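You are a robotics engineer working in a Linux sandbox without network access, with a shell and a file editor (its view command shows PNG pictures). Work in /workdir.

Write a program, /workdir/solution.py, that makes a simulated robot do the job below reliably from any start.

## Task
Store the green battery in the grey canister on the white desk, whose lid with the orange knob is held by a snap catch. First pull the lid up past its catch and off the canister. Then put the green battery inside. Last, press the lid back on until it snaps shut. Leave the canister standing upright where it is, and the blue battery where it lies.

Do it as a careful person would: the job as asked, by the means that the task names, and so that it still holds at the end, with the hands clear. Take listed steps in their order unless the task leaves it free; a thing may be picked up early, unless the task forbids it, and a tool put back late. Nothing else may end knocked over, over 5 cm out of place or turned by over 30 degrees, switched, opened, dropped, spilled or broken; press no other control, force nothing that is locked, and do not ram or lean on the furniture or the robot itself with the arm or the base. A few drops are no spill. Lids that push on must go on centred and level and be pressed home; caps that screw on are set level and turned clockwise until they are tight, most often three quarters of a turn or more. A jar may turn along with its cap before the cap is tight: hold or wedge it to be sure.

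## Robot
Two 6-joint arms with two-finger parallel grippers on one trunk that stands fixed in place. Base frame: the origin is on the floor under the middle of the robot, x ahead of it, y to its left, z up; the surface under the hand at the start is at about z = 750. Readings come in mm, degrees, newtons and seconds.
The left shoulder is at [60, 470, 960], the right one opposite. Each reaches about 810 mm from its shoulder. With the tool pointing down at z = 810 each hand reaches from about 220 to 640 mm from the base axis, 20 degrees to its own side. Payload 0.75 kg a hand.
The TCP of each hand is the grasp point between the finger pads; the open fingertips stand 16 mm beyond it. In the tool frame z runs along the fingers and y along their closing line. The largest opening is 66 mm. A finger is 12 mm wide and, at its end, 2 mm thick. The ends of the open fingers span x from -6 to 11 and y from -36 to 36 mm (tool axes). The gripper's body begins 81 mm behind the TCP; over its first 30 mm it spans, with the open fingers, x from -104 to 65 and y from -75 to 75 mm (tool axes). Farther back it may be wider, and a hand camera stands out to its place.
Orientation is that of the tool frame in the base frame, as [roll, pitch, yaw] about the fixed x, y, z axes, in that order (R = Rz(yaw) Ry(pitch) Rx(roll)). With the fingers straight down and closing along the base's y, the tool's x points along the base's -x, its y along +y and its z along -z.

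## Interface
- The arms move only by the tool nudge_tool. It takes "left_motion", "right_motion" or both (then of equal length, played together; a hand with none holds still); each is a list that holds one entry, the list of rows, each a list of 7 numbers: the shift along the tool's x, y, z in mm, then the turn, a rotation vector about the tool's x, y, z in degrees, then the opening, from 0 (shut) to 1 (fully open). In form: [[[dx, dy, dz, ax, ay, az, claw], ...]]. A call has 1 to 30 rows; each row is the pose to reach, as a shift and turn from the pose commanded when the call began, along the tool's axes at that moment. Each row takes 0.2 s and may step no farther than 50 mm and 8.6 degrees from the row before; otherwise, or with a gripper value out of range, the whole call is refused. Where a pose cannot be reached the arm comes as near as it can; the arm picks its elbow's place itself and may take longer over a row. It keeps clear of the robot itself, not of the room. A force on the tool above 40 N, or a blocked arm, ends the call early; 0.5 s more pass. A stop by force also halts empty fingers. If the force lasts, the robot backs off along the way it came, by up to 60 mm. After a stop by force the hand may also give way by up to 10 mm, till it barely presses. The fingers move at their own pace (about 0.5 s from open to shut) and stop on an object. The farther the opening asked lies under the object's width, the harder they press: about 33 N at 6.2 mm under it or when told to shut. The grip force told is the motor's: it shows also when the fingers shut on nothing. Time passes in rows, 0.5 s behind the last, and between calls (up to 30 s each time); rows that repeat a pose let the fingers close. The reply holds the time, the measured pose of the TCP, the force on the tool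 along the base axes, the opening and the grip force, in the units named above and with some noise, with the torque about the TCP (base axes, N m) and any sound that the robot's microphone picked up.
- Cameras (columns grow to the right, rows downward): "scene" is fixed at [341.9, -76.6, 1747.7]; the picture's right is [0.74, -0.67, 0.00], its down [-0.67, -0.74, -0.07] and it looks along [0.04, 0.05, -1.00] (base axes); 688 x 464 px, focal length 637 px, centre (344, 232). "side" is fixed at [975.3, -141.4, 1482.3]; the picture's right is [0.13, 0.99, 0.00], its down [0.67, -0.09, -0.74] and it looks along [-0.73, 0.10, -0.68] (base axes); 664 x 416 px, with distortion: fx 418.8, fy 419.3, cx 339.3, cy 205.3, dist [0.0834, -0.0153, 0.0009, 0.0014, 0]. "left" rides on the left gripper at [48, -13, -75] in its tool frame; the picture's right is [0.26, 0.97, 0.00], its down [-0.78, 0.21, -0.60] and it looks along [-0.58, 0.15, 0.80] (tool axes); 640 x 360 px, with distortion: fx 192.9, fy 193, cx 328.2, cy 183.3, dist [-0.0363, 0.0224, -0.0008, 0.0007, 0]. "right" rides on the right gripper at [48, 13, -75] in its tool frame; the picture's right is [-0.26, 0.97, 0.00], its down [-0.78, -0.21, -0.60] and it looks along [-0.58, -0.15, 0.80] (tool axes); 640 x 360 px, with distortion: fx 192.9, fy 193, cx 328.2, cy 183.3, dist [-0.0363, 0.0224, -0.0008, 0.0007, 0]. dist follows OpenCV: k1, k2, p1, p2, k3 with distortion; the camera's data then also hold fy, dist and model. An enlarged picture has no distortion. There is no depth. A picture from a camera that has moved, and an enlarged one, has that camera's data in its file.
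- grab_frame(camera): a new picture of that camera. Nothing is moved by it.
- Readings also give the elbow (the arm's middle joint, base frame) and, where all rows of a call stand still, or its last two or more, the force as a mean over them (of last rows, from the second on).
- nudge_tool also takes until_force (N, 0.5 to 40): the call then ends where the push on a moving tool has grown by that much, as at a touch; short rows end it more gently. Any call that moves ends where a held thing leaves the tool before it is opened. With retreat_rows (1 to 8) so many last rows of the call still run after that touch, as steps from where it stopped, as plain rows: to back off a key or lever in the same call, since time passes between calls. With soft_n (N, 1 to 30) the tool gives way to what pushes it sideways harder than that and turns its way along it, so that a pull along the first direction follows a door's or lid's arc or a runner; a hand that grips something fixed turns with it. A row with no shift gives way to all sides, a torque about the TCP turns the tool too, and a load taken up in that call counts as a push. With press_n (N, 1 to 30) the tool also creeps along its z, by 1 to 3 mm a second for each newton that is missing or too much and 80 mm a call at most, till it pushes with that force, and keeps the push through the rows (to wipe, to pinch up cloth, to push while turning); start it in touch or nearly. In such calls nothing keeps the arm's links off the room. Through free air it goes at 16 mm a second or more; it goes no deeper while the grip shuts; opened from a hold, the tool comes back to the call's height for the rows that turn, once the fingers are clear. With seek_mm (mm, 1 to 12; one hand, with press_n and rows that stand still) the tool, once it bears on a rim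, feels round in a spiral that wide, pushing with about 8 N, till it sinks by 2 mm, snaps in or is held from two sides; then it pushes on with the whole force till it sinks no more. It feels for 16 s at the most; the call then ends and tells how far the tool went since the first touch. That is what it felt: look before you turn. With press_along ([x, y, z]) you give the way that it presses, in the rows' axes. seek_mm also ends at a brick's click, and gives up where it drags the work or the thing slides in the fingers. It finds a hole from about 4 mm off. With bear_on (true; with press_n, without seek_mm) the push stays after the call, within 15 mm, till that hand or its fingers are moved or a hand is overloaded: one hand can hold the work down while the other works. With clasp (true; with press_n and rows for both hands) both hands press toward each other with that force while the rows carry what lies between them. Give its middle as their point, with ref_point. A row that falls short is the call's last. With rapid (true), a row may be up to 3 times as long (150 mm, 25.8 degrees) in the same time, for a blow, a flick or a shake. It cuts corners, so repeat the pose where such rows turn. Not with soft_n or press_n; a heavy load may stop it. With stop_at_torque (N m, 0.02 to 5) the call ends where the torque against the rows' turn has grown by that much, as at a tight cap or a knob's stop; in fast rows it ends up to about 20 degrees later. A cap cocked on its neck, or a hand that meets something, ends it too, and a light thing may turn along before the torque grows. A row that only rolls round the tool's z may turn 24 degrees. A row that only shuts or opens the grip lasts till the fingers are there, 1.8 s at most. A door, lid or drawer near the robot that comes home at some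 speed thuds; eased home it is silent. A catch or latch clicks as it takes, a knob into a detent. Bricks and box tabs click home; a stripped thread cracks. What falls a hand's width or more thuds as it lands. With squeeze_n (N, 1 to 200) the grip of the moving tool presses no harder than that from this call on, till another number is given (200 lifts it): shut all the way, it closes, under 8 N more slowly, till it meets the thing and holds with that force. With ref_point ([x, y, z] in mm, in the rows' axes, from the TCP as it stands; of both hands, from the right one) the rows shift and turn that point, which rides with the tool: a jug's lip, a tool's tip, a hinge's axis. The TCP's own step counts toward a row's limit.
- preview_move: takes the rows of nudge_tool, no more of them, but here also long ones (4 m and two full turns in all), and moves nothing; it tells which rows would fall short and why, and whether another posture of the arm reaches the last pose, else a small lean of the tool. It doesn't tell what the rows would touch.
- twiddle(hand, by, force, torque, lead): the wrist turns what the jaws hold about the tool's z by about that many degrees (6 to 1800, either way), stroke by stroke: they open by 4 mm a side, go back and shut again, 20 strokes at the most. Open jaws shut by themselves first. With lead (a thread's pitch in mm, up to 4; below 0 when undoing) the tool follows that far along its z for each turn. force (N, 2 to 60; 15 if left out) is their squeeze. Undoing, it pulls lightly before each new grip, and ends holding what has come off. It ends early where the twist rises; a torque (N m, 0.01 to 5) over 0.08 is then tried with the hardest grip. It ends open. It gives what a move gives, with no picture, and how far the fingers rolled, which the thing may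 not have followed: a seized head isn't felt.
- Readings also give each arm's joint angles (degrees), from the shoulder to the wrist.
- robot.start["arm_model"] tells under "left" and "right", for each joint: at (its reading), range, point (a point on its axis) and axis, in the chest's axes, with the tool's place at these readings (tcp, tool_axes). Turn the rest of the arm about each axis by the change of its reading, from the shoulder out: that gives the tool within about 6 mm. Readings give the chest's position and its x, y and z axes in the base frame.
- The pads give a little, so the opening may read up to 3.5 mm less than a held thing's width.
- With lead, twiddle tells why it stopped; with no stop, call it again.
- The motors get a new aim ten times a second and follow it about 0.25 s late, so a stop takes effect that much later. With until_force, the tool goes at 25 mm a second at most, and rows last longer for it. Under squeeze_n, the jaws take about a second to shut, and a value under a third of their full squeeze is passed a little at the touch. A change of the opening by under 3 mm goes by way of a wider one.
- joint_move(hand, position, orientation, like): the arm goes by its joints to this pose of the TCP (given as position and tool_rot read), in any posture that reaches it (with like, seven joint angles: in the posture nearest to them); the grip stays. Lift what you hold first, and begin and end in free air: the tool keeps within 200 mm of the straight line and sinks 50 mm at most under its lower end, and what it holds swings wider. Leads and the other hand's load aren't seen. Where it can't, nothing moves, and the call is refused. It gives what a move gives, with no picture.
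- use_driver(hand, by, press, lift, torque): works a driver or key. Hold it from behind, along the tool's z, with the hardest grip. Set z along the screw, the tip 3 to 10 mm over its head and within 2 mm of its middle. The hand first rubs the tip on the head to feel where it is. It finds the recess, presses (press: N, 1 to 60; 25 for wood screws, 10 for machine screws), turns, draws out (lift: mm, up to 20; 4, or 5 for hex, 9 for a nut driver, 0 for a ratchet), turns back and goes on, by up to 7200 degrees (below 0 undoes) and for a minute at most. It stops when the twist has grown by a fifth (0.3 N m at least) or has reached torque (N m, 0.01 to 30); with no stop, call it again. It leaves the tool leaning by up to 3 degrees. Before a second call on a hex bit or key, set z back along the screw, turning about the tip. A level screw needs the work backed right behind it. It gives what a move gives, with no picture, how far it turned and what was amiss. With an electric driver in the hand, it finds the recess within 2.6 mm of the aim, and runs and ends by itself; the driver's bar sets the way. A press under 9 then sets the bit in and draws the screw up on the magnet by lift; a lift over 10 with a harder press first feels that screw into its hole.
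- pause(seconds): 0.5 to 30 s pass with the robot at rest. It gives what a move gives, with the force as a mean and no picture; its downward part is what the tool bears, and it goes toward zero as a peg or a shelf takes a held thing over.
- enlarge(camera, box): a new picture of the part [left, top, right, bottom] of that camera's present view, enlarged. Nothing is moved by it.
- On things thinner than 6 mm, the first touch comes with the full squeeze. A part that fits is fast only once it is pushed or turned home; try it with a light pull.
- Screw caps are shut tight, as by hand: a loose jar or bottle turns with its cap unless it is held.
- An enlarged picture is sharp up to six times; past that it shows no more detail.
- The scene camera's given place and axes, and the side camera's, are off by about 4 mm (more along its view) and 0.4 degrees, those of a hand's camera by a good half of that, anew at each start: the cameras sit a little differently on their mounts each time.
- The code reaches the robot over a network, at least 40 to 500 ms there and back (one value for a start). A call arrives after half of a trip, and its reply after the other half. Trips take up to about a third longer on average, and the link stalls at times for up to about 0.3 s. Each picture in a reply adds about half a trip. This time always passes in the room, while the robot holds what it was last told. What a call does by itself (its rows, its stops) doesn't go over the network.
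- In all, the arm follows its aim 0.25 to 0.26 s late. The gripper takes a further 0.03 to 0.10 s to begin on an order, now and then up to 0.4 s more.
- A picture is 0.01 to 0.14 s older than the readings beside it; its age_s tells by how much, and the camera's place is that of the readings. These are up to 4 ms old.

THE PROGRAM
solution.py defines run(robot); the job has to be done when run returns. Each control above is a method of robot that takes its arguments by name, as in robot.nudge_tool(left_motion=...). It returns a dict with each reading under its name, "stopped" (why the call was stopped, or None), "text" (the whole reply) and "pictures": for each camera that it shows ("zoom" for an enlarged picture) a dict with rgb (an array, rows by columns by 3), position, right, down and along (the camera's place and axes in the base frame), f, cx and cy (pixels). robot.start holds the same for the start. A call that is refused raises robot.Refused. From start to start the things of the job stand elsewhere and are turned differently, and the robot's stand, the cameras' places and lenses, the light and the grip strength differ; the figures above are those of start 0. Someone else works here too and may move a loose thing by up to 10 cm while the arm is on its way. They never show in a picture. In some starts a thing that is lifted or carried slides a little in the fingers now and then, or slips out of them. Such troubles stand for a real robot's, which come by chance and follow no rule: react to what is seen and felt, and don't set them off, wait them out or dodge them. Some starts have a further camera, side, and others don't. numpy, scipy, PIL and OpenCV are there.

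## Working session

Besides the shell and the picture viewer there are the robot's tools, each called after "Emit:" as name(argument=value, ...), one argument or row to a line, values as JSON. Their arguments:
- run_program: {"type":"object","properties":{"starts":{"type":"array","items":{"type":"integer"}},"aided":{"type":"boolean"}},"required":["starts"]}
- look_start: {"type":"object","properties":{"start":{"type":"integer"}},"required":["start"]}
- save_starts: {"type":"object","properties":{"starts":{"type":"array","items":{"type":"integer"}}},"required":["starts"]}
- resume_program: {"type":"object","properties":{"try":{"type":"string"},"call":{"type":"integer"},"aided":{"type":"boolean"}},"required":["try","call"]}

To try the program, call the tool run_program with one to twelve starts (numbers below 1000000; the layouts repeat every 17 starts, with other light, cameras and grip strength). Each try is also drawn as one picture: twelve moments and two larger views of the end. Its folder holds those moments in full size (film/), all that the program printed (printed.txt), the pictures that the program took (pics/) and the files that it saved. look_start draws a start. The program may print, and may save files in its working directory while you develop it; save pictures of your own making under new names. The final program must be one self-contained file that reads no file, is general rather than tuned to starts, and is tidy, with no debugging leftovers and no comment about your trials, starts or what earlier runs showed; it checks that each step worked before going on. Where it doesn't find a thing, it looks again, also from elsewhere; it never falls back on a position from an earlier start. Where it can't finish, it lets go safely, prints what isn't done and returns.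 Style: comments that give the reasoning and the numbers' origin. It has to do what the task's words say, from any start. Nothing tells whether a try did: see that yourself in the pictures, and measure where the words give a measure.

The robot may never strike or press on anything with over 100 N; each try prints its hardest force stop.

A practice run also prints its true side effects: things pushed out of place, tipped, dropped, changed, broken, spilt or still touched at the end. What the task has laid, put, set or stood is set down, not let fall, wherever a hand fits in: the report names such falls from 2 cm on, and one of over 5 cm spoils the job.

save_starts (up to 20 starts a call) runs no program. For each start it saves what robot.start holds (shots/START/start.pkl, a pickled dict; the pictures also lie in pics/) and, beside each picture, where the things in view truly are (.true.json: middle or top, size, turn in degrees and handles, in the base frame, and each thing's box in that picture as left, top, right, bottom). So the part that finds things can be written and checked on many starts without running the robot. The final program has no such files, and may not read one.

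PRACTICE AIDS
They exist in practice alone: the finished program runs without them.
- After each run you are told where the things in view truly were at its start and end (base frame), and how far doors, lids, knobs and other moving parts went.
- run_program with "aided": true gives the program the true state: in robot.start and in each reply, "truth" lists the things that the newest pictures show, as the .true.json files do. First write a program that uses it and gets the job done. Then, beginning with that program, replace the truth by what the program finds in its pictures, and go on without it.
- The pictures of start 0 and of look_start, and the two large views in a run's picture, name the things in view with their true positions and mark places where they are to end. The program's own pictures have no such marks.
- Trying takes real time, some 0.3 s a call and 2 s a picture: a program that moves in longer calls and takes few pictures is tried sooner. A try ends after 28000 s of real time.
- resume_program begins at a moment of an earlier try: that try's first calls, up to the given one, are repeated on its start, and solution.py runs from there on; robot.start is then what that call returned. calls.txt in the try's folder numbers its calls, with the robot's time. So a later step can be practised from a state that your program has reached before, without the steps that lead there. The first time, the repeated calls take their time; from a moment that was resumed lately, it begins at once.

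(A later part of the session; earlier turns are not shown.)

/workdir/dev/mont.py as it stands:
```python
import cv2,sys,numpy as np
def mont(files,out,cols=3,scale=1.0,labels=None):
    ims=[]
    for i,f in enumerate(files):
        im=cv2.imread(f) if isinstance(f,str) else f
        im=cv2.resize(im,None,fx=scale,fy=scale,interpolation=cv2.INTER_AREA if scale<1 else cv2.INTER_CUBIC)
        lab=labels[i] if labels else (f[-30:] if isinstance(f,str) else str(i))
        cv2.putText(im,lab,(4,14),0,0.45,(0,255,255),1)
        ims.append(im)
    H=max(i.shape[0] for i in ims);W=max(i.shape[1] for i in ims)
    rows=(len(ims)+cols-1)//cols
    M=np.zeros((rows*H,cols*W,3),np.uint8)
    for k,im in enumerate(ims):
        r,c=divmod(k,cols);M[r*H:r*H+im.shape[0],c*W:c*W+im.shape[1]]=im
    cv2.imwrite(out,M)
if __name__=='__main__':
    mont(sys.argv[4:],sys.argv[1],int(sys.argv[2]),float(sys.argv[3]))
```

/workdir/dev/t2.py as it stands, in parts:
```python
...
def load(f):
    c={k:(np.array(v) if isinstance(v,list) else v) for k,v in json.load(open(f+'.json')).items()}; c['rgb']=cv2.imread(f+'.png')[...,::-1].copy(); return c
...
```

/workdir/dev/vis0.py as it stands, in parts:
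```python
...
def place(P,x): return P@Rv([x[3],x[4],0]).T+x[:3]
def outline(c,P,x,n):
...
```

View /workdir/view/a.png

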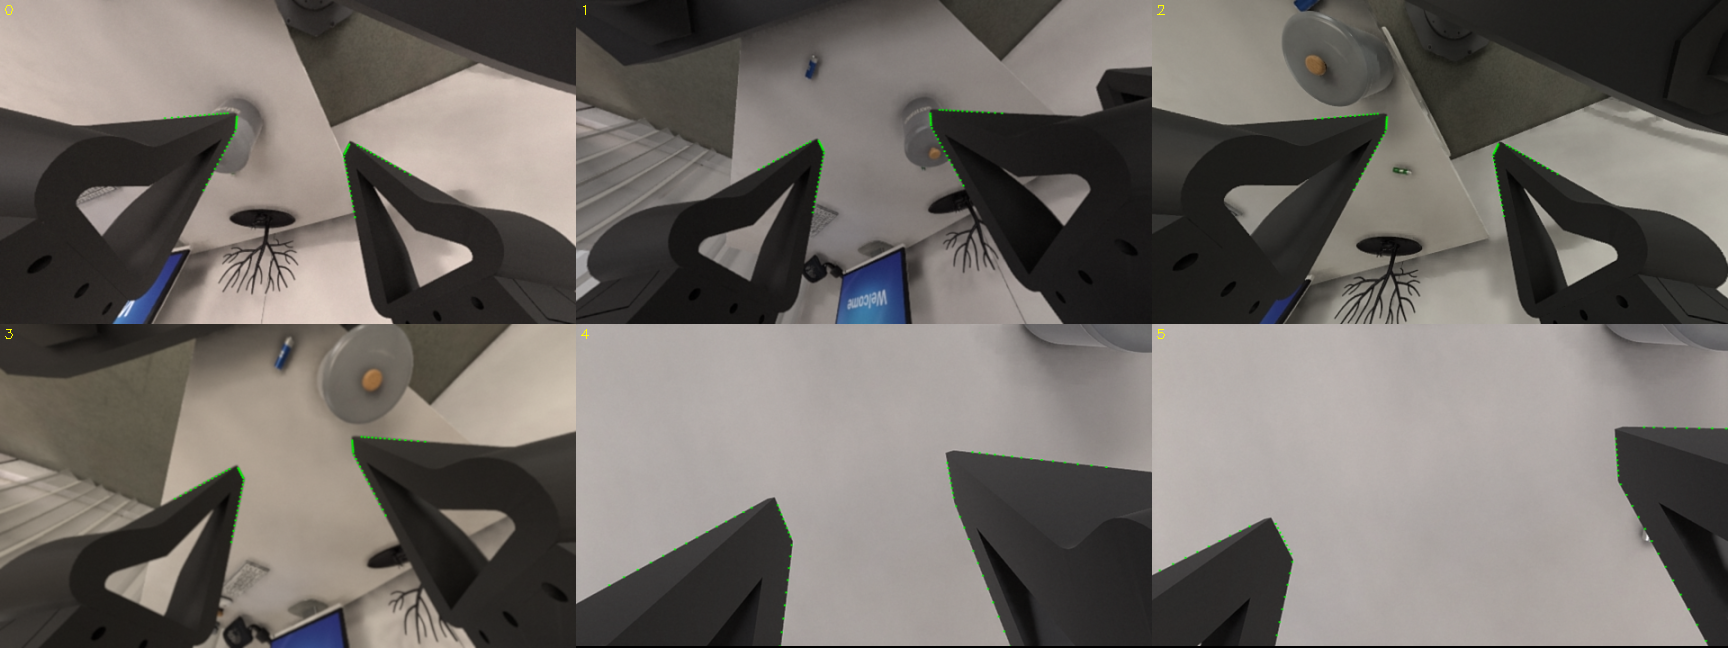

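```bash
mkdir -p /workdir/src && cd /workdir/src && cat > 0_head.py <<'E'
"""Store the green battery in the grey canister and snap its lid back on.

The scene camera says roughly where things are.  The arms' readings are off by
millimetres and degrees, so every grip and every placing is aimed with the
hand's own camera, by fitting the outline of a known shape to its picture.
Lengths are in mm, angles in degrees, forces in N.
"""
import itertools

import cv2
import numpy as np
from scipy import ndimage
from scipy.signal import fftconvolve
from scipy.spatial.transform import Rotation

# Sizes of the things, measured in enlarged pictures.
DESK_Z = 750.0
CAN_RADIUS, CAN_HEIGHT = 53.0, 135.0
RIM_RADIUS = 52.0                 # the sharp edge that the mouth shows
RIM_Z = DESK_Z + CAN_HEIGHT
LID_RADIUS, LID_HEIGHT = 56.0, 44.0
SKIRT = 13.5                      # a shut lid's lower edge lies this far under the rim
KNOB_Z = 36.5                     # widest part of the knob, over the lid's lower edge
LID_PROFILE = [(54.6, 0.3), (54.5, 14.8), (54.0, 16.5), (52.5, 18.1), (50.1, 19.5), (42.1, 21.4)]
KNOB_PROFILE = [(9.1, 33.4), (10.2, 34.8), (10.7, 36.4), (10.5, 38.3), (9.9, 40.2), (9.1, 41.6), (7.7, 42.5)]
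CELL_RADIUS, CELL_LENGTH = 7.1, 50.0   # an AA battery
SLEEVE = 40.0                     # its coloured part; the rest is a silver cap at one end

# The gripper in the tool frame, from its data sheet and its outline in pictures.
OPEN = 66.0
TIP_Z = 16.0
TIP_X = (-1.3, 8.1)               # the straight end of a finger

UP = np.array([0.0, 0.0, 1.0])
FINGERS_DOWN = np.diag([-1.0, 1.0, -1.0])


class Trouble(Exception):
    """A step did not work; the job looks again and retries."""


# ---------------------------------------------------------------- geometry

def turn(vector):
    return Rotation.from_rotvec(np.asarray(vector, float), degrees=True).as_matrix()


def turn_vector(matrix):
    return Rotation.from_matrix(matrix).as_rotvec(degrees=True)


def about_y(angle):
    c, s = np.cos(np.radians(angle)), np.sin(np.radians(angle))
    return np.array([[c, 0, s], [0, 1, 0], [-s, 0, c]])


def about_z(angle):
    c, s = np.cos(np.radians(angle)), np.sin(np.radians(angle))
    return np.array([[c, -s, 0], [s, c, 0], [0, 0, 1]])


def length(vector):
    return np.linalg.norm(vector, axis=-1)


def unit(vector):
    return vector / np.maximum(length(vector), 1e-9)[..., None]


def heading(vector):
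    return float(np.degrees(np.arctan2(vector[1], vector[0])))


def wrap(angle):
    return (angle + 180.0) % 360.0 - 180.0


def angle_between(a, b):
    return float(np.degrees(np.arctan2(length(np.cross(a, b)), np.dot(a, b))))


def swing(a, b):
    """The smallest rotation that takes direction a to direction b."""
    return turn(unit(np.cross(a, b)) * angle_between(a, b))


def at_height(point, z):
    return np.array([point[0], point[1], z])


def leaning(yaw, lean, roll=0.0):
    """Tool axes with the fingers leaning from straight down toward `yaw`, hand camera trailing."""
    return about_z(yaw) @ turn([roll, 0, 0]) @ about_y(-lean) @ FINGERS_DOWN


class Pose:
    """A place p and axes R (columns)."""

    def __init__(self, p, R=np.eye(3)):
        self.p, self.R = np.array(p, float), np.array(R, float)

    def __matmul__(self, other):
        return Pose(self.apply(other.p), self.R @ other.R)

    def apply(self, points):
        return np.asarray(points, float) @ self.R.T + self.p

    def inverse(self):
        return Pose(-self.R.T @ self.p, self.R.T)

    def shifted(self, vector):
        return Pose(self.p + vector, self.R)

    @property
    def axis(self):
        return self.R[:, 2]


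def pose_with(point, place, R):
    """The tool pose of axes R that has the tool's `point` at `place`."""
    return Pose(place - R @ point, R)


E
cat > 1_vision.py <<'E'
# ---------------------------------------------------------------- pictures

def camera_pose(picture):
    return Pose(picture["position"], np.column_stack([picture[k] for k in ("right", "down", "along")]))


class View:
    """A picture together with its camera; `pose` overrides the camera's given place."""

    def __init__(self, picture, pose=None):
        self.rgb = picture["rgb"].astype(np.float32)
        self.pose = pose or camera_pose(picture)
        self.focal = np.array([picture["f"], picture.get("fy", picture["f"])])
        self.centre = np.array([picture["cx"], picture["cy"]])
        self.dist = np.array(picture.get("dist", np.zeros(5)), float)
        self.size = np.array(self.rgb.shape[1::-1])
        self.hidden = np.zeros(self.rgb.shape[:2], np.uint8)

    def project(self, points):
        local = self.pose.inverse().apply(points)
        x, y = (local[..., k] / np.maximum(local[..., 2], 1.0) for k in (0, 1))
        k1, k2, p1, p2, k3 = self.dist
        r2 = np.minimum(x * x + y * y, 5.0)       # the lens model holds only inside the picture
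        gain = 1 + r2 * (k1 + r2 * (k2 + r2 * k3))
        bent = [x * gain + 2 * p1 * x * y + p2 * (r2 + 2 * x * x),
                y * gain + 2 * p2 * x * y + p1 * (r2 + 2 * y * y)]
        return np.stack(bent, -1) * self.focal + self.centre

    def rays(self, pixels):
        bent = ((np.asarray(pixels, float) - self.centre) / self.focal).reshape(-1, 1, 2)
        flat = cv2.undistortPoints(bent, np.eye(3), self.dist).reshape(-1, 2)
        return unit(np.c_[flat, np.ones(len(flat))] @ self.pose.R.T)

    def on_level(self, pixels, z):
        rays = self.rays(pixels)
        return self.pose.p + rays * ((z - self.pose.p[2]) / np.minimum(rays[:, 2:], -1e-3))

    def shows(self, pixels):
        inside = np.all((pixels > 2) & (pixels < self.size - 2), axis=-1)
        index = np.clip(pixels, 0, self.size - 1).astype(int)
        return inside & (self.hidden[index[..., 1], index[..., 0]] == 0)

    def hide(self, points):
        """Leave out what the convex body with these corners covers."""
        hull = cv2.convexHull(np.clip(self.project(points), -2e4, 2e4).astype(np.int32))
        cv2.fillConvexPoly(self.hidden, hull, 1)

    def box_round(self, points):
        """A box for `enlarge` that holds these points, at most the six times that stay sharp."""
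        pixels = np.clip(self.project(points), 0, self.size)
        low, high = pixels.min(0), pixels.max(0)
        half = np.clip(((high - low) / self.size).max(), 1 / 6, 1) * self.size / 2
        middle = np.clip((low + high) / 2, half, self.size - half)
        return [int(round(v)) for v in (*(middle - half), *(middle + half))]

    def level_grid(self, middle, span, cell):
        """Points of a level square round `middle`, and their pixels."""
        steps = np.arange(-span, span + cell / 2, cell)
        x, y = np.meshgrid(steps, steps)
        points = middle + np.stack([x, y, 0 * x], -1)
        return points, self.project(points)

    def tint(self, colour):
        """How orange, green or blue each pixel is, with the light's cast taken out."""
        smooth = cv2.GaussianBlur(self.rgb, (0, 0), 0.7)
        some = smooth[::4, ::4].reshape(-1, 3)
        white = np.median(some[some.sum(1) >= np.median(some.sum(1))], axis=0) + 1
        r, g, b = np.moveaxis(smooth * white.mean() / white, -1, 0)
        excess = {"orange": np.minimum(r - b, 3 * (r - g)) / 2,
                  "green": g - np.maximum(r, b), "blue": b - np.maximum(r, g)}[colour]
        return excess / (r + g + b + 40)          # the 40 keeps the grain of dark parts out

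    def blobs(self, colour):
        """Pixels of each patch of that colour; closing bridges glints and lettering."""
        mask = (self.tint(colour) > 0.055).astype(np.uint8)
        mask = cv2.morphologyEx(mask, cv2.MORPH_CLOSE, np.ones((5, 5), np.uint8))
        count, labels, stats, _ = cv2.connectedComponentsWithStats(mask)
        return [np.argwhere(labels == k)[:, ::-1] + 0.5 for k in range(1, count) if stats[k, 4] >= 12]


def sample(image, pixels):
    x, y = ((pixels[..., k] - 0.5).astype(np.float32) for k in (0, 1))
    return cv2.remap(image, x, y, cv2.INTER_LINEAR, borderMode=cv2.BORDER_REPLICATE)


def lathe(profile, count=96):
    """Points on the circles (radius, height) of a round body."""
    angle = np.linspace(0, 2 * np.pi, count, endpoint=False)
    return np.concatenate([np.c_[r * np.cos(angle), r * np.sin(angle), np.full(count, z)] for r, z in profile])


def ball(middle, radius):
    return middle + radius * lathe([(0, -1), (0.7, -0.7), (1, 0), (0.7, 0.7), (0, 1)], 12)


# An outline is a function of a view and of the thing's pose.  It gives the
# curves that show as edges from there, as points in the thing's own frame.

def silhouette(view, pose, points, count):
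    pixels = view.project(pose.apply(points))
    hull = cv2.convexHull(pixels.astype(np.float32), returnPoints=False).ravel()
    hull = np.r_[hull, hull[0]]
    along = np.r_[0, np.cumsum(length(np.diff(pixels[hull], axis=0)))]
    even = np.linspace(0, along[-1], count, endpoint=False)
    return np.column_stack([np.interp(even, along, points[hull, k]) for k in range(3)])


def lid_outline(view, pose):
    return [silhouette(view, pose, lathe(LID_PROFILE), 140), silhouette(view, pose, lathe(KNOB_PROFILE), 50)]


def rim_outline(view, pose):
    return [lathe([(RIM_RADIUS, 0.0)], 160)]


def sleeve_outline(view, pose):
    """The two sides of a battery's sleeve and the near halves of its ends; z is its axis."""
    eye = pose.inverse().apply(view.pose.p)
    half = np.arccos(min(CELL_RADIUS / max(length(eye[:2]), 1e-6), 0.99))
    angle = np.arctan2(eye[1], eye[0]) + np.linspace(-half, half, 18)
    arc = CELL_RADIUS * np.c_[np.cos(angle), np.sin(angle), 0 * angle]
    end = UP * SLEEVE / 2
    sides = [np.linspace(arc[k] - 0.9 * end, arc[k] + 0.9 * end, 24) for k in (0, -1)]
    return sides + [arc[2:-2] - end, arc[2:-2] + end]


def finger_section(side, opening, back, margin=0.0):
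    """Corners of a finger's cross-section, `back` mm from its tip.

    The fingers are wedges; the slopes are read off their outline in pictures.
    """
    xs = (TIP_X[0] - 0.36 * back - margin, TIP_X[1] + 0.22 * back + margin)
    ys = (opening / 2 + 0.10 * back - margin, opening / 2 + 1.8 + 0.45 * back + margin)
    return np.array([[x, side * y, TIP_Z - back] for x in xs for y in ys])


def fingers_outline(view, pose):
    curves = []
    for side in (-1, 1):
        tip, near, far = (finger_section(side, OPEN, back) for back in (0, 1, 32))
        curves += [np.linspace(near[k], far[k], 14) for k in (0, 3)]
        curves.append(np.linspace(tip[0], tip[2], 12)[1:-1])
    return curves


def fit_outline(view, outline, guess, shift, tilt):
    """Move `guess` until the outline lies on edges of the picture.

    `shift` (mm) and `tilt` (degrees) say how far off the guess may be.  Returns
    the pose and the share of the visible outline that has an edge under it.
    Glints and shadows make edges too, so the first rounds let random handfuls
    of edges vote for a pose; the later ones refine it on the nearest edges.
    """
    image = 100 * np.log(cv2.GaussianBlur(view.rgb, (0, 0), 0.7) + 60)   # contrast, not brightness
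    spread = np.r_[np.full(3, shift), np.full(2, tilt)]
    random = np.random.default_rng(0)
    pose, share = guess, 0.0

    def moved(step):
        step = step * spread
        return Pose(pose.p + step[:3], pose.R @ turn([*step[3:], 0]))

    for scope in (2.0, 0.7, 0, 0, 0):
        curves = outline(view, pose)
        points = np.concatenate(curves)
        pixels = view.project(pose.apply(points))
        along = unit(np.concatenate([np.gradient(view.project(pose.apply(c)), axis=0) for c in curves]))
        seen = view.shows(pixels)
        if seen.sum() < 20:
            return pose, 0.0
        points, pixels, along = points[seen], pixels[seen], along[seen]
        across = along[:, ::-1] * [1, -1]
        slope = np.column_stack([np.sum((view.project(moved(0.01 * e).apply(points)) - pixels) * across, 1) / 0.01
                                 for e in np.eye(5)])

        # Edge strength across the outline, every quarter pixel, averaged a little along it.
        reach = int(np.clip(scope * np.median(length(slope)), 5, 70))
        offsets = np.arange(-4 * reach, 4 * reach + 1) / 4
        line = pixels[:, None] + across[:, None] * offsets[:, None]
        profile = np.mean([sample(image, line + k * along[:, None]) for k in (-1.5, 0, 1.5)], axis=0)
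        strength = 4 * length(ndimage.gaussian_filter1d(profile, 2.5, axis=1, order=1))
        edge = (strength == ndimage.maximum_filter1d(strength, 13, axis=1)) & (strength > 1.5) & view.shows(line)
        edge[:, [0, -1]] = False
        weight = edge * strength / (strength + 4)     # a very strong edge counts no more than a clear one
        if edge.sum() < 10:
            return pose, 0.0

        if scope:
            rows, columns = np.nonzero(edge)
            odds = weight[rows, columns] ** 3
            pick = random.choice(len(rows), (3000, 5), p=odds / odds.sum())
            a, b = slope[rows[pick]], offsets[columns[pick]]
            a[::2, 3:] = 0                            # handfuls of three hit more often
            at = a.transpose(0, 2, 1)
            steps = np.linalg.solve(at @ a + 0.3 * np.eye(5), at @ b[..., None])[..., 0]
            steps[0] = 0
            reward = ndimage.grey_dilation(weight, structure=-(np.arange(-10, 11)[None] / 10.0) ** 2)
            reward[:, [0, -1]] = 0
            index = np.clip(np.round(4 * (steps @ slope.T + reach)), 0, len(offsets) - 1).astype(int)
            votes = reward[np.arange(len(points)), index].mean(1) - 0.004 * np.sum(steps ** 2, 1)
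            step = steps[votes.argmax()]
        else:
            step = np.zeros(5)

        for tolerance in (2.0, 1.0, 0.5):
            gap = np.abs(offsets - (slope @ step)[:, None])
            pull = weight / (1 + (gap / tolerance) ** 2) ** 2
            best = pull.argmax(1)
            weighted = slope * pull.max(1)[:, None]
            step = np.linalg.solve(weighted.T @ slope + np.eye(5), weighted.T @ offsets[best])
        share = float(np.mean((edge & (gap < 1.0)).any(1)))
        pose = moved(step)
    return pose, share


def find_ring(view, middle, radius, span):
    """The middle of the level circle of that radius that shows best within `span` of `middle`."""
    points, pixels = view.level_grid(middle, span + radius + 5, 1.0)
    grey = sample(100 * np.log(cv2.GaussianBlur(view.rgb.mean(2), (0, 0), 1.0) + 60), pixels)
    down, right = np.gradient(grey)
    # Squaring the gradient drops its sign: the ring may be lighter or darker than what is behind it.
    edges = (right + 1j * down) ** 2 * view.shows(pixels)
    edges /= np.abs(edges) + 2.0
    steps = np.arange(-int(radius) - 5, int(radius) + 6)
    spoke = steps[None] + 1j * steps[:, None]
    ring = np.exp(-((np.abs(spoke) - radius) / 2.0) ** 2 - 2j * np.angle(spoke))
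    score = fftconvolve(edges, ring, mode="same").real
    score[length(points - middle) > span] = -np.inf
    return points[np.unravel_index(score.argmax(), score.shape)]


def find_patches(view, colour, z, long, wide):
    """Middle and direction of each patch of that colour whose size at height z is in the given ranges."""
    found = []
    for pixels in view.blobs(colour):
        points = view.on_level(pixels, z)
        variance, axes = np.linalg.eigh(np.cov(points[:, :2].T))
        size = np.sqrt(12 * np.maximum(variance, 0))      # the sides of a rectangle with that variance
        if long[0] < size[1] < long[1] and wide[0] < size[0] < wide[1]:
            found.append((points.mean(0), np.r_[axes[:, 1], 0]))
    return found


E
cat > 2_arm.py <<'E'
# ---------------------------------------------------------------- the arms

class Arm:
    """One arm: its kinematics, its commanded pose and its camera.

    Joints are (base, shoulder, elbow, forearm roll, wrist pitch, wrist roll),
    signed as the right arm reads them.  Poses handed in and out are the tool's
    true ones as far as known: `skew` turns the axes as read into the true axes.
    """

    LIMITS = np.array([[-170, 170], [-95, 66], [4, 172], [-165, 165], [-100, 121], [-165, 165]])
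    # A joint stays stuck until its command leads it by about this much, and
    # shoulder and elbow hang lower by about so many degrees a metre of lever;
    # both from comparing commands with readings in free air.
    FRICTION = np.array([0.08, 0.95, 0.25, 0.12, 0.2, 0.12])
    SAG = np.array([2.6, 1.4])

    def __init__(self, robot, side):
        self.robot, self.side = robot, side
        model = robot.start["arm_model"][side]
        joints = np.array(model["point"])
        self.shoulder = joints[1] + np.round(robot.start["chest position"])
        self.upper, self.fore = length(joints[3] - joints[1]), length(joints[5] - joints[3])
        self.hand = length(model["tcp"] - joints[5])
        upper = joints[3] - joints[1]
        outward = unit((joints[5] - joints[1]) * [1, 1, 0])
        self.kink = heading([upper[2], upper @ outward]) - model["at"][1]   # the upper arm is cranked
        mirror = -1 if side == "left" else 1
        self.signs = np.array([mirror, 1, 1, mirror, 1, mirror])

        self.skew = np.eye(3)
        self.heard = []
        self.read(robot.start)
        self.claw = self.opening / OPEN
        self.picture = robot.start["pictures"][side]
        self.mount = self.reading.inverse() @ camera_pose(self.picture)
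        self.mount_error = None
        self.load = np.zeros((0, 4))          # balls (x, y, z, radius) round a held thing, tool frame
        self.command = self.reading           # rows count from the commanded pose, which no reading tells
        self.aim = self.joints
        self.lead, self.trim = np.zeros(6), np.zeros(6)

    # Kinematics

    def links(self, q):
        """Elbow, wrist and tool pose, as they would be read at joints q."""
        base = about_z(q[0])
        elbow = self.shoulder + base @ about_y(q[1] + self.kink)[:, 2] * self.upper
        forearm = base @ about_y(q[1] + q[2])
        wrist = elbow + forearm[:, 2] * self.fore
        R = forearm @ about_z(q[3]) @ about_y(q[4]) @ about_z(q[5])
        return elbow, wrist, Pose(wrist + R[:, 2] * self.hand, R)

    def postures(self, read):
        """Both sets of joints, elbow up, at which the tool reads as this pose."""
        wrist = read.p - read.axis * self.hand - self.shoulder
        cosine = (wrist @ wrist - self.upper ** 2 - self.fore ** 2) / (2 * self.upper * self.fore)
        bend = np.arccos(np.clip(cosine, -1, 1))
        rise = heading([self.upper + self.fore * np.cos(bend), self.fore * np.sin(bend)])
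        arm = [heading(wrist), angle_between(UP, wrist) - rise - self.kink, np.degrees(bend) + self.kink]
        rest = (about_z(arm[0]) @ about_y(arm[1] + arm[2])).T @ read.R
        roll, pitch, twist = heading(rest[:, 2]), angle_between(UP, rest[:, 2]), heading([-rest[2, 0], rest[2, 1]])
        return [np.r_[arm, roll, pitch, twist], np.r_[arm, wrap(roll + 180), -pitch, wrap(twist + 180)]]

    def solve(self, pose, near=np.zeros(6)):
        """Joints for a true pose, with the wrist rolled as nearly as may be as in `near`."""
        return min(self.postures(Pose(pose.p, pose.R @ self.skew.T)), key=lambda q: length((q - near)[[3, 5]]))

    def slack(self, pose):
        """How much farther the arm could stretch at this pose."""
        return self.upper + self.fore - length(pose.p - pose.R @ self.skew[2] * self.hand - self.shoulder)

    def allows(self, q):
        return bool(np.all((q >= self.LIMITS[:, 0]) & (q <= self.LIMITS[:, 1])))

    def balls(self, q):
        """Balls (x, y, z, radius) that cover forearm, gripper and load at joints q."""
        elbow, wrist, read = self.links(q)
        half = self.claw * OPEN / 2 if self.claw else self.opening / 2
        tool = [(3, side * (half + 1 + 0.27 * back), TIP_Z - back, 4 + 0.37 * back)
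                for side in (-1, 1) for back in (6, 20, 38, 60)]
        tool += [(3, y, -86, 23) for y in (-60, -30, 0, 30, 60)]          # finger rail
        tool += [(51, self.mount.p[1], -79, 14), (-78, 0, -125, 36)]      # the two camera housings
        tool += [(0, 0, z, 38) for z in (-125, -165, -200)]               # motor and wrist
        tool = np.vstack([tool, self.load])
        tool[:, :3] = Pose(read.p, read.R @ self.skew).apply(tool[:, :3])
        return np.vstack([tool, np.c_[np.linspace(elbow, wrist, 8), np.full(8, 36)]])

    # Readings

    def read(self, reply):
        axes = Rotation.from_euler("xyz", reply[self.side + "_tool_rot"], degrees=True).as_matrix()
        self.reading = Pose(reply[self.side + "_position"], axes)
        # The pose is told more finely than the joint angles, which only pick the posture.
        told = np.delete(reply[self.side + "_joint angles"], 2) * self.signs
        self.joints = min(self.postures(self.reading), key=lambda q: length(wrap(q - told)))
        self.opening = reply[self.side + "_grip_width"]
        self.force = np.array(reply[self.side + "_wrist_force"])
        if reply.get("heard"):
            self.heard.append(str(reply["heard"]))

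    @property
    def pose(self):
        return Pose(self.reading.p, self.reading.R @ self.skew)

    # Moving

    def drive(self, q):
        """The pose to command so that the joints come to rest at q."""
        # The lead swings over to the new side within a quarter of its own width.
        self.lead = np.clip(self.lead + 4 * (q - self.aim), -self.FRICTION, self.FRICTION)
        self.aim = q
        elbow, wrist, tool = self.links(q)
        weight = (wrist + tool.p) / 2
        outward = about_z(q[0])[:, 0]
        sag = self.SAG * [(weight - self.shoulder) @ outward, (weight - elbow) @ outward] / 1000
        return self.links(q + self.lead + self.trim - np.r_[0, sag, 0, 0, 0])[2]

    def resync(self):
        """Command the present pose outright, so that the commanded pose is known and nothing is pressed."""
        self.aim, self.lead, self.trim = self.joints, np.zeros(6), np.zeros(6)
        self.command = self.drive(self.joints)
        try:
            self.read(self.robot.joint_move(
                hand=self.side, position=self.command.p.tolist(),
                orientation=Rotation.from_matrix(self.command.R).as_euler("xyz", degrees=True).tolist(),
                like=np.insert(self.joints * self.signs, 2, 0).tolist()))
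        except self.robot.Refused:
            pass      # the arm rests near its command anyhow, and `settle` takes up the rest

    def send(self, commands):
        """Play commanded poses, one a row, with rows put in where a step would be too long."""
        poses = []
        for before, after in zip([self.command] + commands, commands):
            shift, spin = after.p - before.p, turn_vector(after.R @ before.R.T)
            count = int(max(length(shift) / 48, length(spin) / 8.3)) + 1
            poses += [Pose(before.p + shift * t, turn(spin * t) @ before.R) for t in np.arange(1, count + 1) / count]
        for first in range(0, len(poses), 30):
            batch = poses[first:first + 30]
            steps = [self.command.inverse() @ pose for pose in batch]
            rows = [[*step.p.tolist(), *turn_vector(step.R).tolist(), float(self.claw)] for step in steps]
            reply = self.robot.nudge_tool(**{self.side + "_motion": [rows]})
            self.command = batch[-1]
            self.read(reply)
            fault = reply["stopped"] or next((reply[key] for key in reply if "out of reach" in key), None)
            if fault:
                self.resync()
                raise Trouble(f"the {self.side} arm's move ended early: {fault}")

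    def sweep(self, stations):
        """Go through these joint sets in free air, starting and ending gently."""
        stations = np.array([self.aim, *stations])
        # At most about 30 mm or 6 degrees a row, as each joint carries the tool.
        effort = np.r_[0, np.cumsum(np.abs(np.diff(stations, axis=0) / [3, 3, 4, 8, 6, 8]).max(1) + 1e-6)]
        count = int(1.3 * effort[-1]) + 2
        eased = effort[-1] * (1 - np.cos(np.pi * np.arange(1, count + 1) / count)) / 2
        self.trim = np.zeros(6)
        self.send([self.drive(np.array([np.interp(t, effort, joint) for joint in stations.T])) for t in eased])

    def slide(self, goal, step=8.0):
        """Go to `goal` in a straight line, `step` mm a row."""
        if self.slack(goal) < 1 or not self.allows(self.solve(goal, self.aim)):
            raise Trouble(f"the {self.side} arm does not reach {np.round(goal.p)}")
        start = self.links(self.aim)[2] @ Pose(np.zeros(3), self.skew)
        shift, spin = goal.p - start.p, turn_vector(goal.R @ start.R.T)
        count = int(max(length(shift) / step, length(spin) / 3)) + 1
        self.send([self.drive(self.solve(Pose(start.p + shift * t, turn(spin * t) @ start.R), self.aim))
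                   for t in np.arange(1, count + 1) / count])

    def settle(self, goal, point, within, rounds=6):
        """Trim the command until the tool's `point` reads `within` (sideways, up) mm of where `goal` has it."""
        def error(q):
            pose = self.links(q)[2] @ Pose(np.zeros(3), self.skew)
            return np.r_[goal.apply(point) - pose.apply(point), turn_vector(goal.R @ pose.R.T)]

        for left in range(rounds, -1, -1):
            miss = error(self.joints)
            if length(miss[:2]) < within[0] and abs(miss[2]) < within[1] and length(miss[3:5]) < 1.2:
                return True
            if not left or length(miss[:3]) > 25:     # so far off, something is in the way
                return False
            slope = np.column_stack([(miss - error(self.joints + 0.01 * e)) / 0.01 for e in np.eye(6)])
            change = np.linalg.solve(slope.T @ slope + 0.1 * np.eye(6), slope.T @ miss)
            if abs(change[1]) < 0.5:                  # too little for the sticky shoulder: the others make up for it
                slope[:, 1] = 0
                change = np.linalg.solve(slope.T @ slope + 0.1 * np.eye(6), slope.T @ miss)
            self.trim += 0.8 * change
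            self.lead = np.clip(self.lead + change, -self.FRICTION, self.FRICTION)
            self.send([self.drive(self.aim)])

    def grip(self, opening):
        """Set the fingers; the rows that stand still outlast their delay and travel."""
        self.claw = opening / OPEN
        self.send([self.command] * 2)

    # The hand's camera

    def look(self, points):
        """An enlarged picture round these points, with the camera's true place and the fingers left out."""
        box = View(self.picture, self.pose @ self.mount).box_round(points)
        picture = self.robot.enlarge(camera=self.side, box=box)["pictures"]["zoom"]
        self.reading = camera_pose(picture) @ self.mount.inverse()
        view = View(picture, self.pose @ self.mount.shifted(self.mount_error))
        for side in (-1, 1):
            wedge = [finger_section(side, self.opening, back, margin) for back, margin in ((-1, 1), (42, 1.5), (58, 9))]
            view.hide(self.pose.apply(np.vstack(wedge[:2])))
            view.hide(self.pose.apply(np.vstack(wedge[1:])))
        return view

    def calibrate(self):
        """Find how the camera sits on its mount from the open fingers, whose place in the tool is known."""
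        if self.mount_error is not None:
            return
        if self.claw < 0.99:
            self.grip(OPEN)
        corners = np.vstack([finger_section(side, OPEN, back, 4) for side in (-1, 1) for back in (-6, 25)])
        box = View(self.picture, self.mount).box_round(corners)
        picture = self.robot.enlarge(camera=self.side, box=box)["pictures"]["zoom"]
        fingers, share = fit_outline(View(picture, self.mount), fingers_outline, Pose(np.zeros(3)), 4.0, 0.001)
        if share < 0.6:
            raise Trouble(f"the {self.side} camera does not show its fingers")
        self.mount_error = -fingers.p


E
cd ../dev && cat > t5.py <<'E'
import pickle,json,sys,time
for f in('0_head','1_vision','2_arm'): exec(open(f'../src/{f}.py').read())
from mont import mont
np.set_printoptions(suppress=True,precision=2,linewidth=150)
ims=[]
for s in range(17):
    d=pickle.load(open(f'../shots/{s}/start.pkl','rb'))
    v=View(d['pictures']['scene'])
    print(s,[p for p,a in find_patches(v,'orange',908,(12,34),(12,28))],[(p,round(heading(a))) for p,a in find_patches(v,'green',757,(25,60),(6,22))],[p for p,a in find_patches(v,'blue',757,(10,60),(6,22))])
    pts,px=v.level_grid(np.array([450,0,750.]),440,3.0)
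    im=(sample(v.rgb,px)*v.shows(px)[...,None]).astype(np.uint8)[...,::-1].copy()
    for y in(470,-470): cv2.circle(im,(int(50/3),int((y+440)/3)),int(590/3),(0,0,255))
    ims.append(im.transpose(1,0,2)[::-1,::-1].copy())
mont(ims,'../view/a.png',6)
S=pickle.load(open('../runs/006_start8/log.pkl','rb'))
c=S['f1'];T=Pose(*c['pose']);v=View(c,T.inverse()@camera_pose(c));t=time.time();p,sh=fit_outline(v,fingers_outline,Pose([0,0,0]),4,.001);print('fing',p.p,sh,time.time()-t)
v=View(S['bs']);(p,a),=find_patches(v,'green',757,(25,60),(6,22))
for SLEEVE in(38,39,40,41):
  for CELL_RADIUS in(7.0,7.25):
    q,sh=fit_outline(v,sleeve_outline,Pose(p,swing(UP,a)),5,1);print('bat',SLEEVE,CELL_RADIUS,q.p,q.axis,sh)
S=pickle.load(open('../runs/005_start8/log.pkl','rb'))
t=time.time();p,sh=fit_outline(View(S['r0z']),lid_outline,Pose([296,-94,871]),4,4);print('lid',p.p,p.axis,sh,time.time()-t)
for k in('sc','l1','r1'):
    v=View(S[k]);t=time.time();m=find_ring(v,np.array([294,-86,885.]),52,60);p,sh=fit_outline(v,rim_outline,Pose(m),4,3);print(k,m,p.p,p.axis,sh,time.time()-t)
E
python3 t5.py
```

```text
0 [array([432.64, -61.54, 908.  ])] [(array([585.71, -67.43, 757.  ]), -173)] [array([ 265.62, -293.04,  757.  ])]
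1 [array([296.72, -92.77, 908.  ])] [(array([525.86,  25.71, 757.  ]), 97)] [array([ 237.54, -202.55,  757.  ])]
2 [array([299.58,  -4.89, 908.  ])] [(array([594.68, -40.23, 757.  ]), -168)] [array([ 251.42, -205.95,  757.  ])]
3 [array([233.49,  61.28, 908.  ])] [(array([306.08, 290.42, 757.  ]), 75)] [array([309.59, -16.76, 757.  ])]
4 [array([387.08, -66.9 , 908.  ])] [(array([562.63,  32.87, 757.  ]), -162)] [array([ 347.21, -171.78,  757.  ])]
5 [array([ 327.46, -123.18,  908.  ])] [(array([538.25, -49.7 , 757.  ]), 164)] [array([ 358.43, -307.36,  757.  ])]
6 [array([459.12,  57.87, 908.  ])] [(array([566.39, 140.42, 757.  ]), 131)] [array([ 330.76, -169.07,  757.  ])]
7 [array([354.71, -70.17, 908.  ])] [(array([529.29, -60.34, 757.  ]), -150)] [array([ 366.85, -320.2 ,  757.  ])]
8 [array([287.73, -86.88, 908.  ])] [(array([476.77, -19.17, 757.  ]), -169)] [array([ 265.7 , -239.16,  757.  ])]
9 [array([317.24, -20.45, 908.  ])] [(array([559.21, 102.15, 757.  ]), 67)] []
10 [array([258.39, -71.63, 908.  ])] [(array([496.73,  82.89, 757.  ]), 51)] [array([ 212.38, -171.03,  757.  ])]
11 [array([334.93,   7.96, 908.  ])] [(array([496.2 , -79.79, 757.  ]), 56)] [array([ 299.69, -209.16,  757.  ])]
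12 [array([336.92,  -5.11, 908.  ])] [(array([546.58,  13.88, 757.  ]), -176)] [array([ 339.4, -180.7,  757. ])]
13 [array([327.5, -85.9, 908. ])] [(array([512.95, -41.7 , 757.  ]), 110)] [array([ 329.81, -244.09,  757.  ])]
14 [array([314.02, -39.87, 908.  ])] [(array([528.51, -13.33, 757.  ]), 66)] [array([ 239.55, -268.92,  757.  ])]
15 [array([ 324.59, -103.  ,  908.  ])] [(array([449.8 , -33.54, 757.  ]), 68)] []
16 [array([ 362.26, -111.64,  908.  ])] [(array([ 642.65, -137.37,  757.  ]), 171)] [array([ 360.72, -240.29,  757.  ])]
fing [ 3.42 -0.02  2.68] 0.7627118644067796 0.07528567314147949
bat 38 7.0 [477.89 -18.82 748.56] [-0.98 -0.19 -0.  ] 0.8157894736842105
bat 38 7.25 [478.   -18.61 747.58] [-0.98 -0.19 -0.01] 0.7763157894736842
bat 39 7.0 [479.61 -18.94 740.28] [-0.98 -0.19  0.04] 0.8026315789473685
bat 39 7.25 [480.72 -18.77 735.4 ] [-0.98 -0.19  0.05] 0.7894736842105263
bat 40 7.0 [475.98 -18.97 751.98] [-0.98 -0.19 -0.  ] 0.7105263157894737
bat 40 7.25 [479.72 -18.86 737.34] [-0.98 -0.19  0.04] 0.7631578947368421
bat 41 7.0 [471.6  -18.95 766.63] [-0.98 -0.19 -0.02] 0.75
bat 41 7.25 [477.53 -18.93 743.8 ] [-0.98 -0.19  0.  ] 0.6973684210526315
lid [294.42 -98.48 870.55] [0.04 0.05 1.  ] 0.8789473684210526 0.3466060161590576
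sc [280. -84. 885.] [283.48 -89.49 881.24] [ 0.02 -0.01  1.  ] 1.0 0.3035004138946533
l1 [296. -88. 885.] [297.66 -88.63 883.88] [0.08 0.03 1.  ] 0.98125 0.14466285705566406
r1 [ 286. -100.  885.] [285.54 -98.95 880.69] [0.05 0.04 1.  ] 0.575 0.14539051055908203
```

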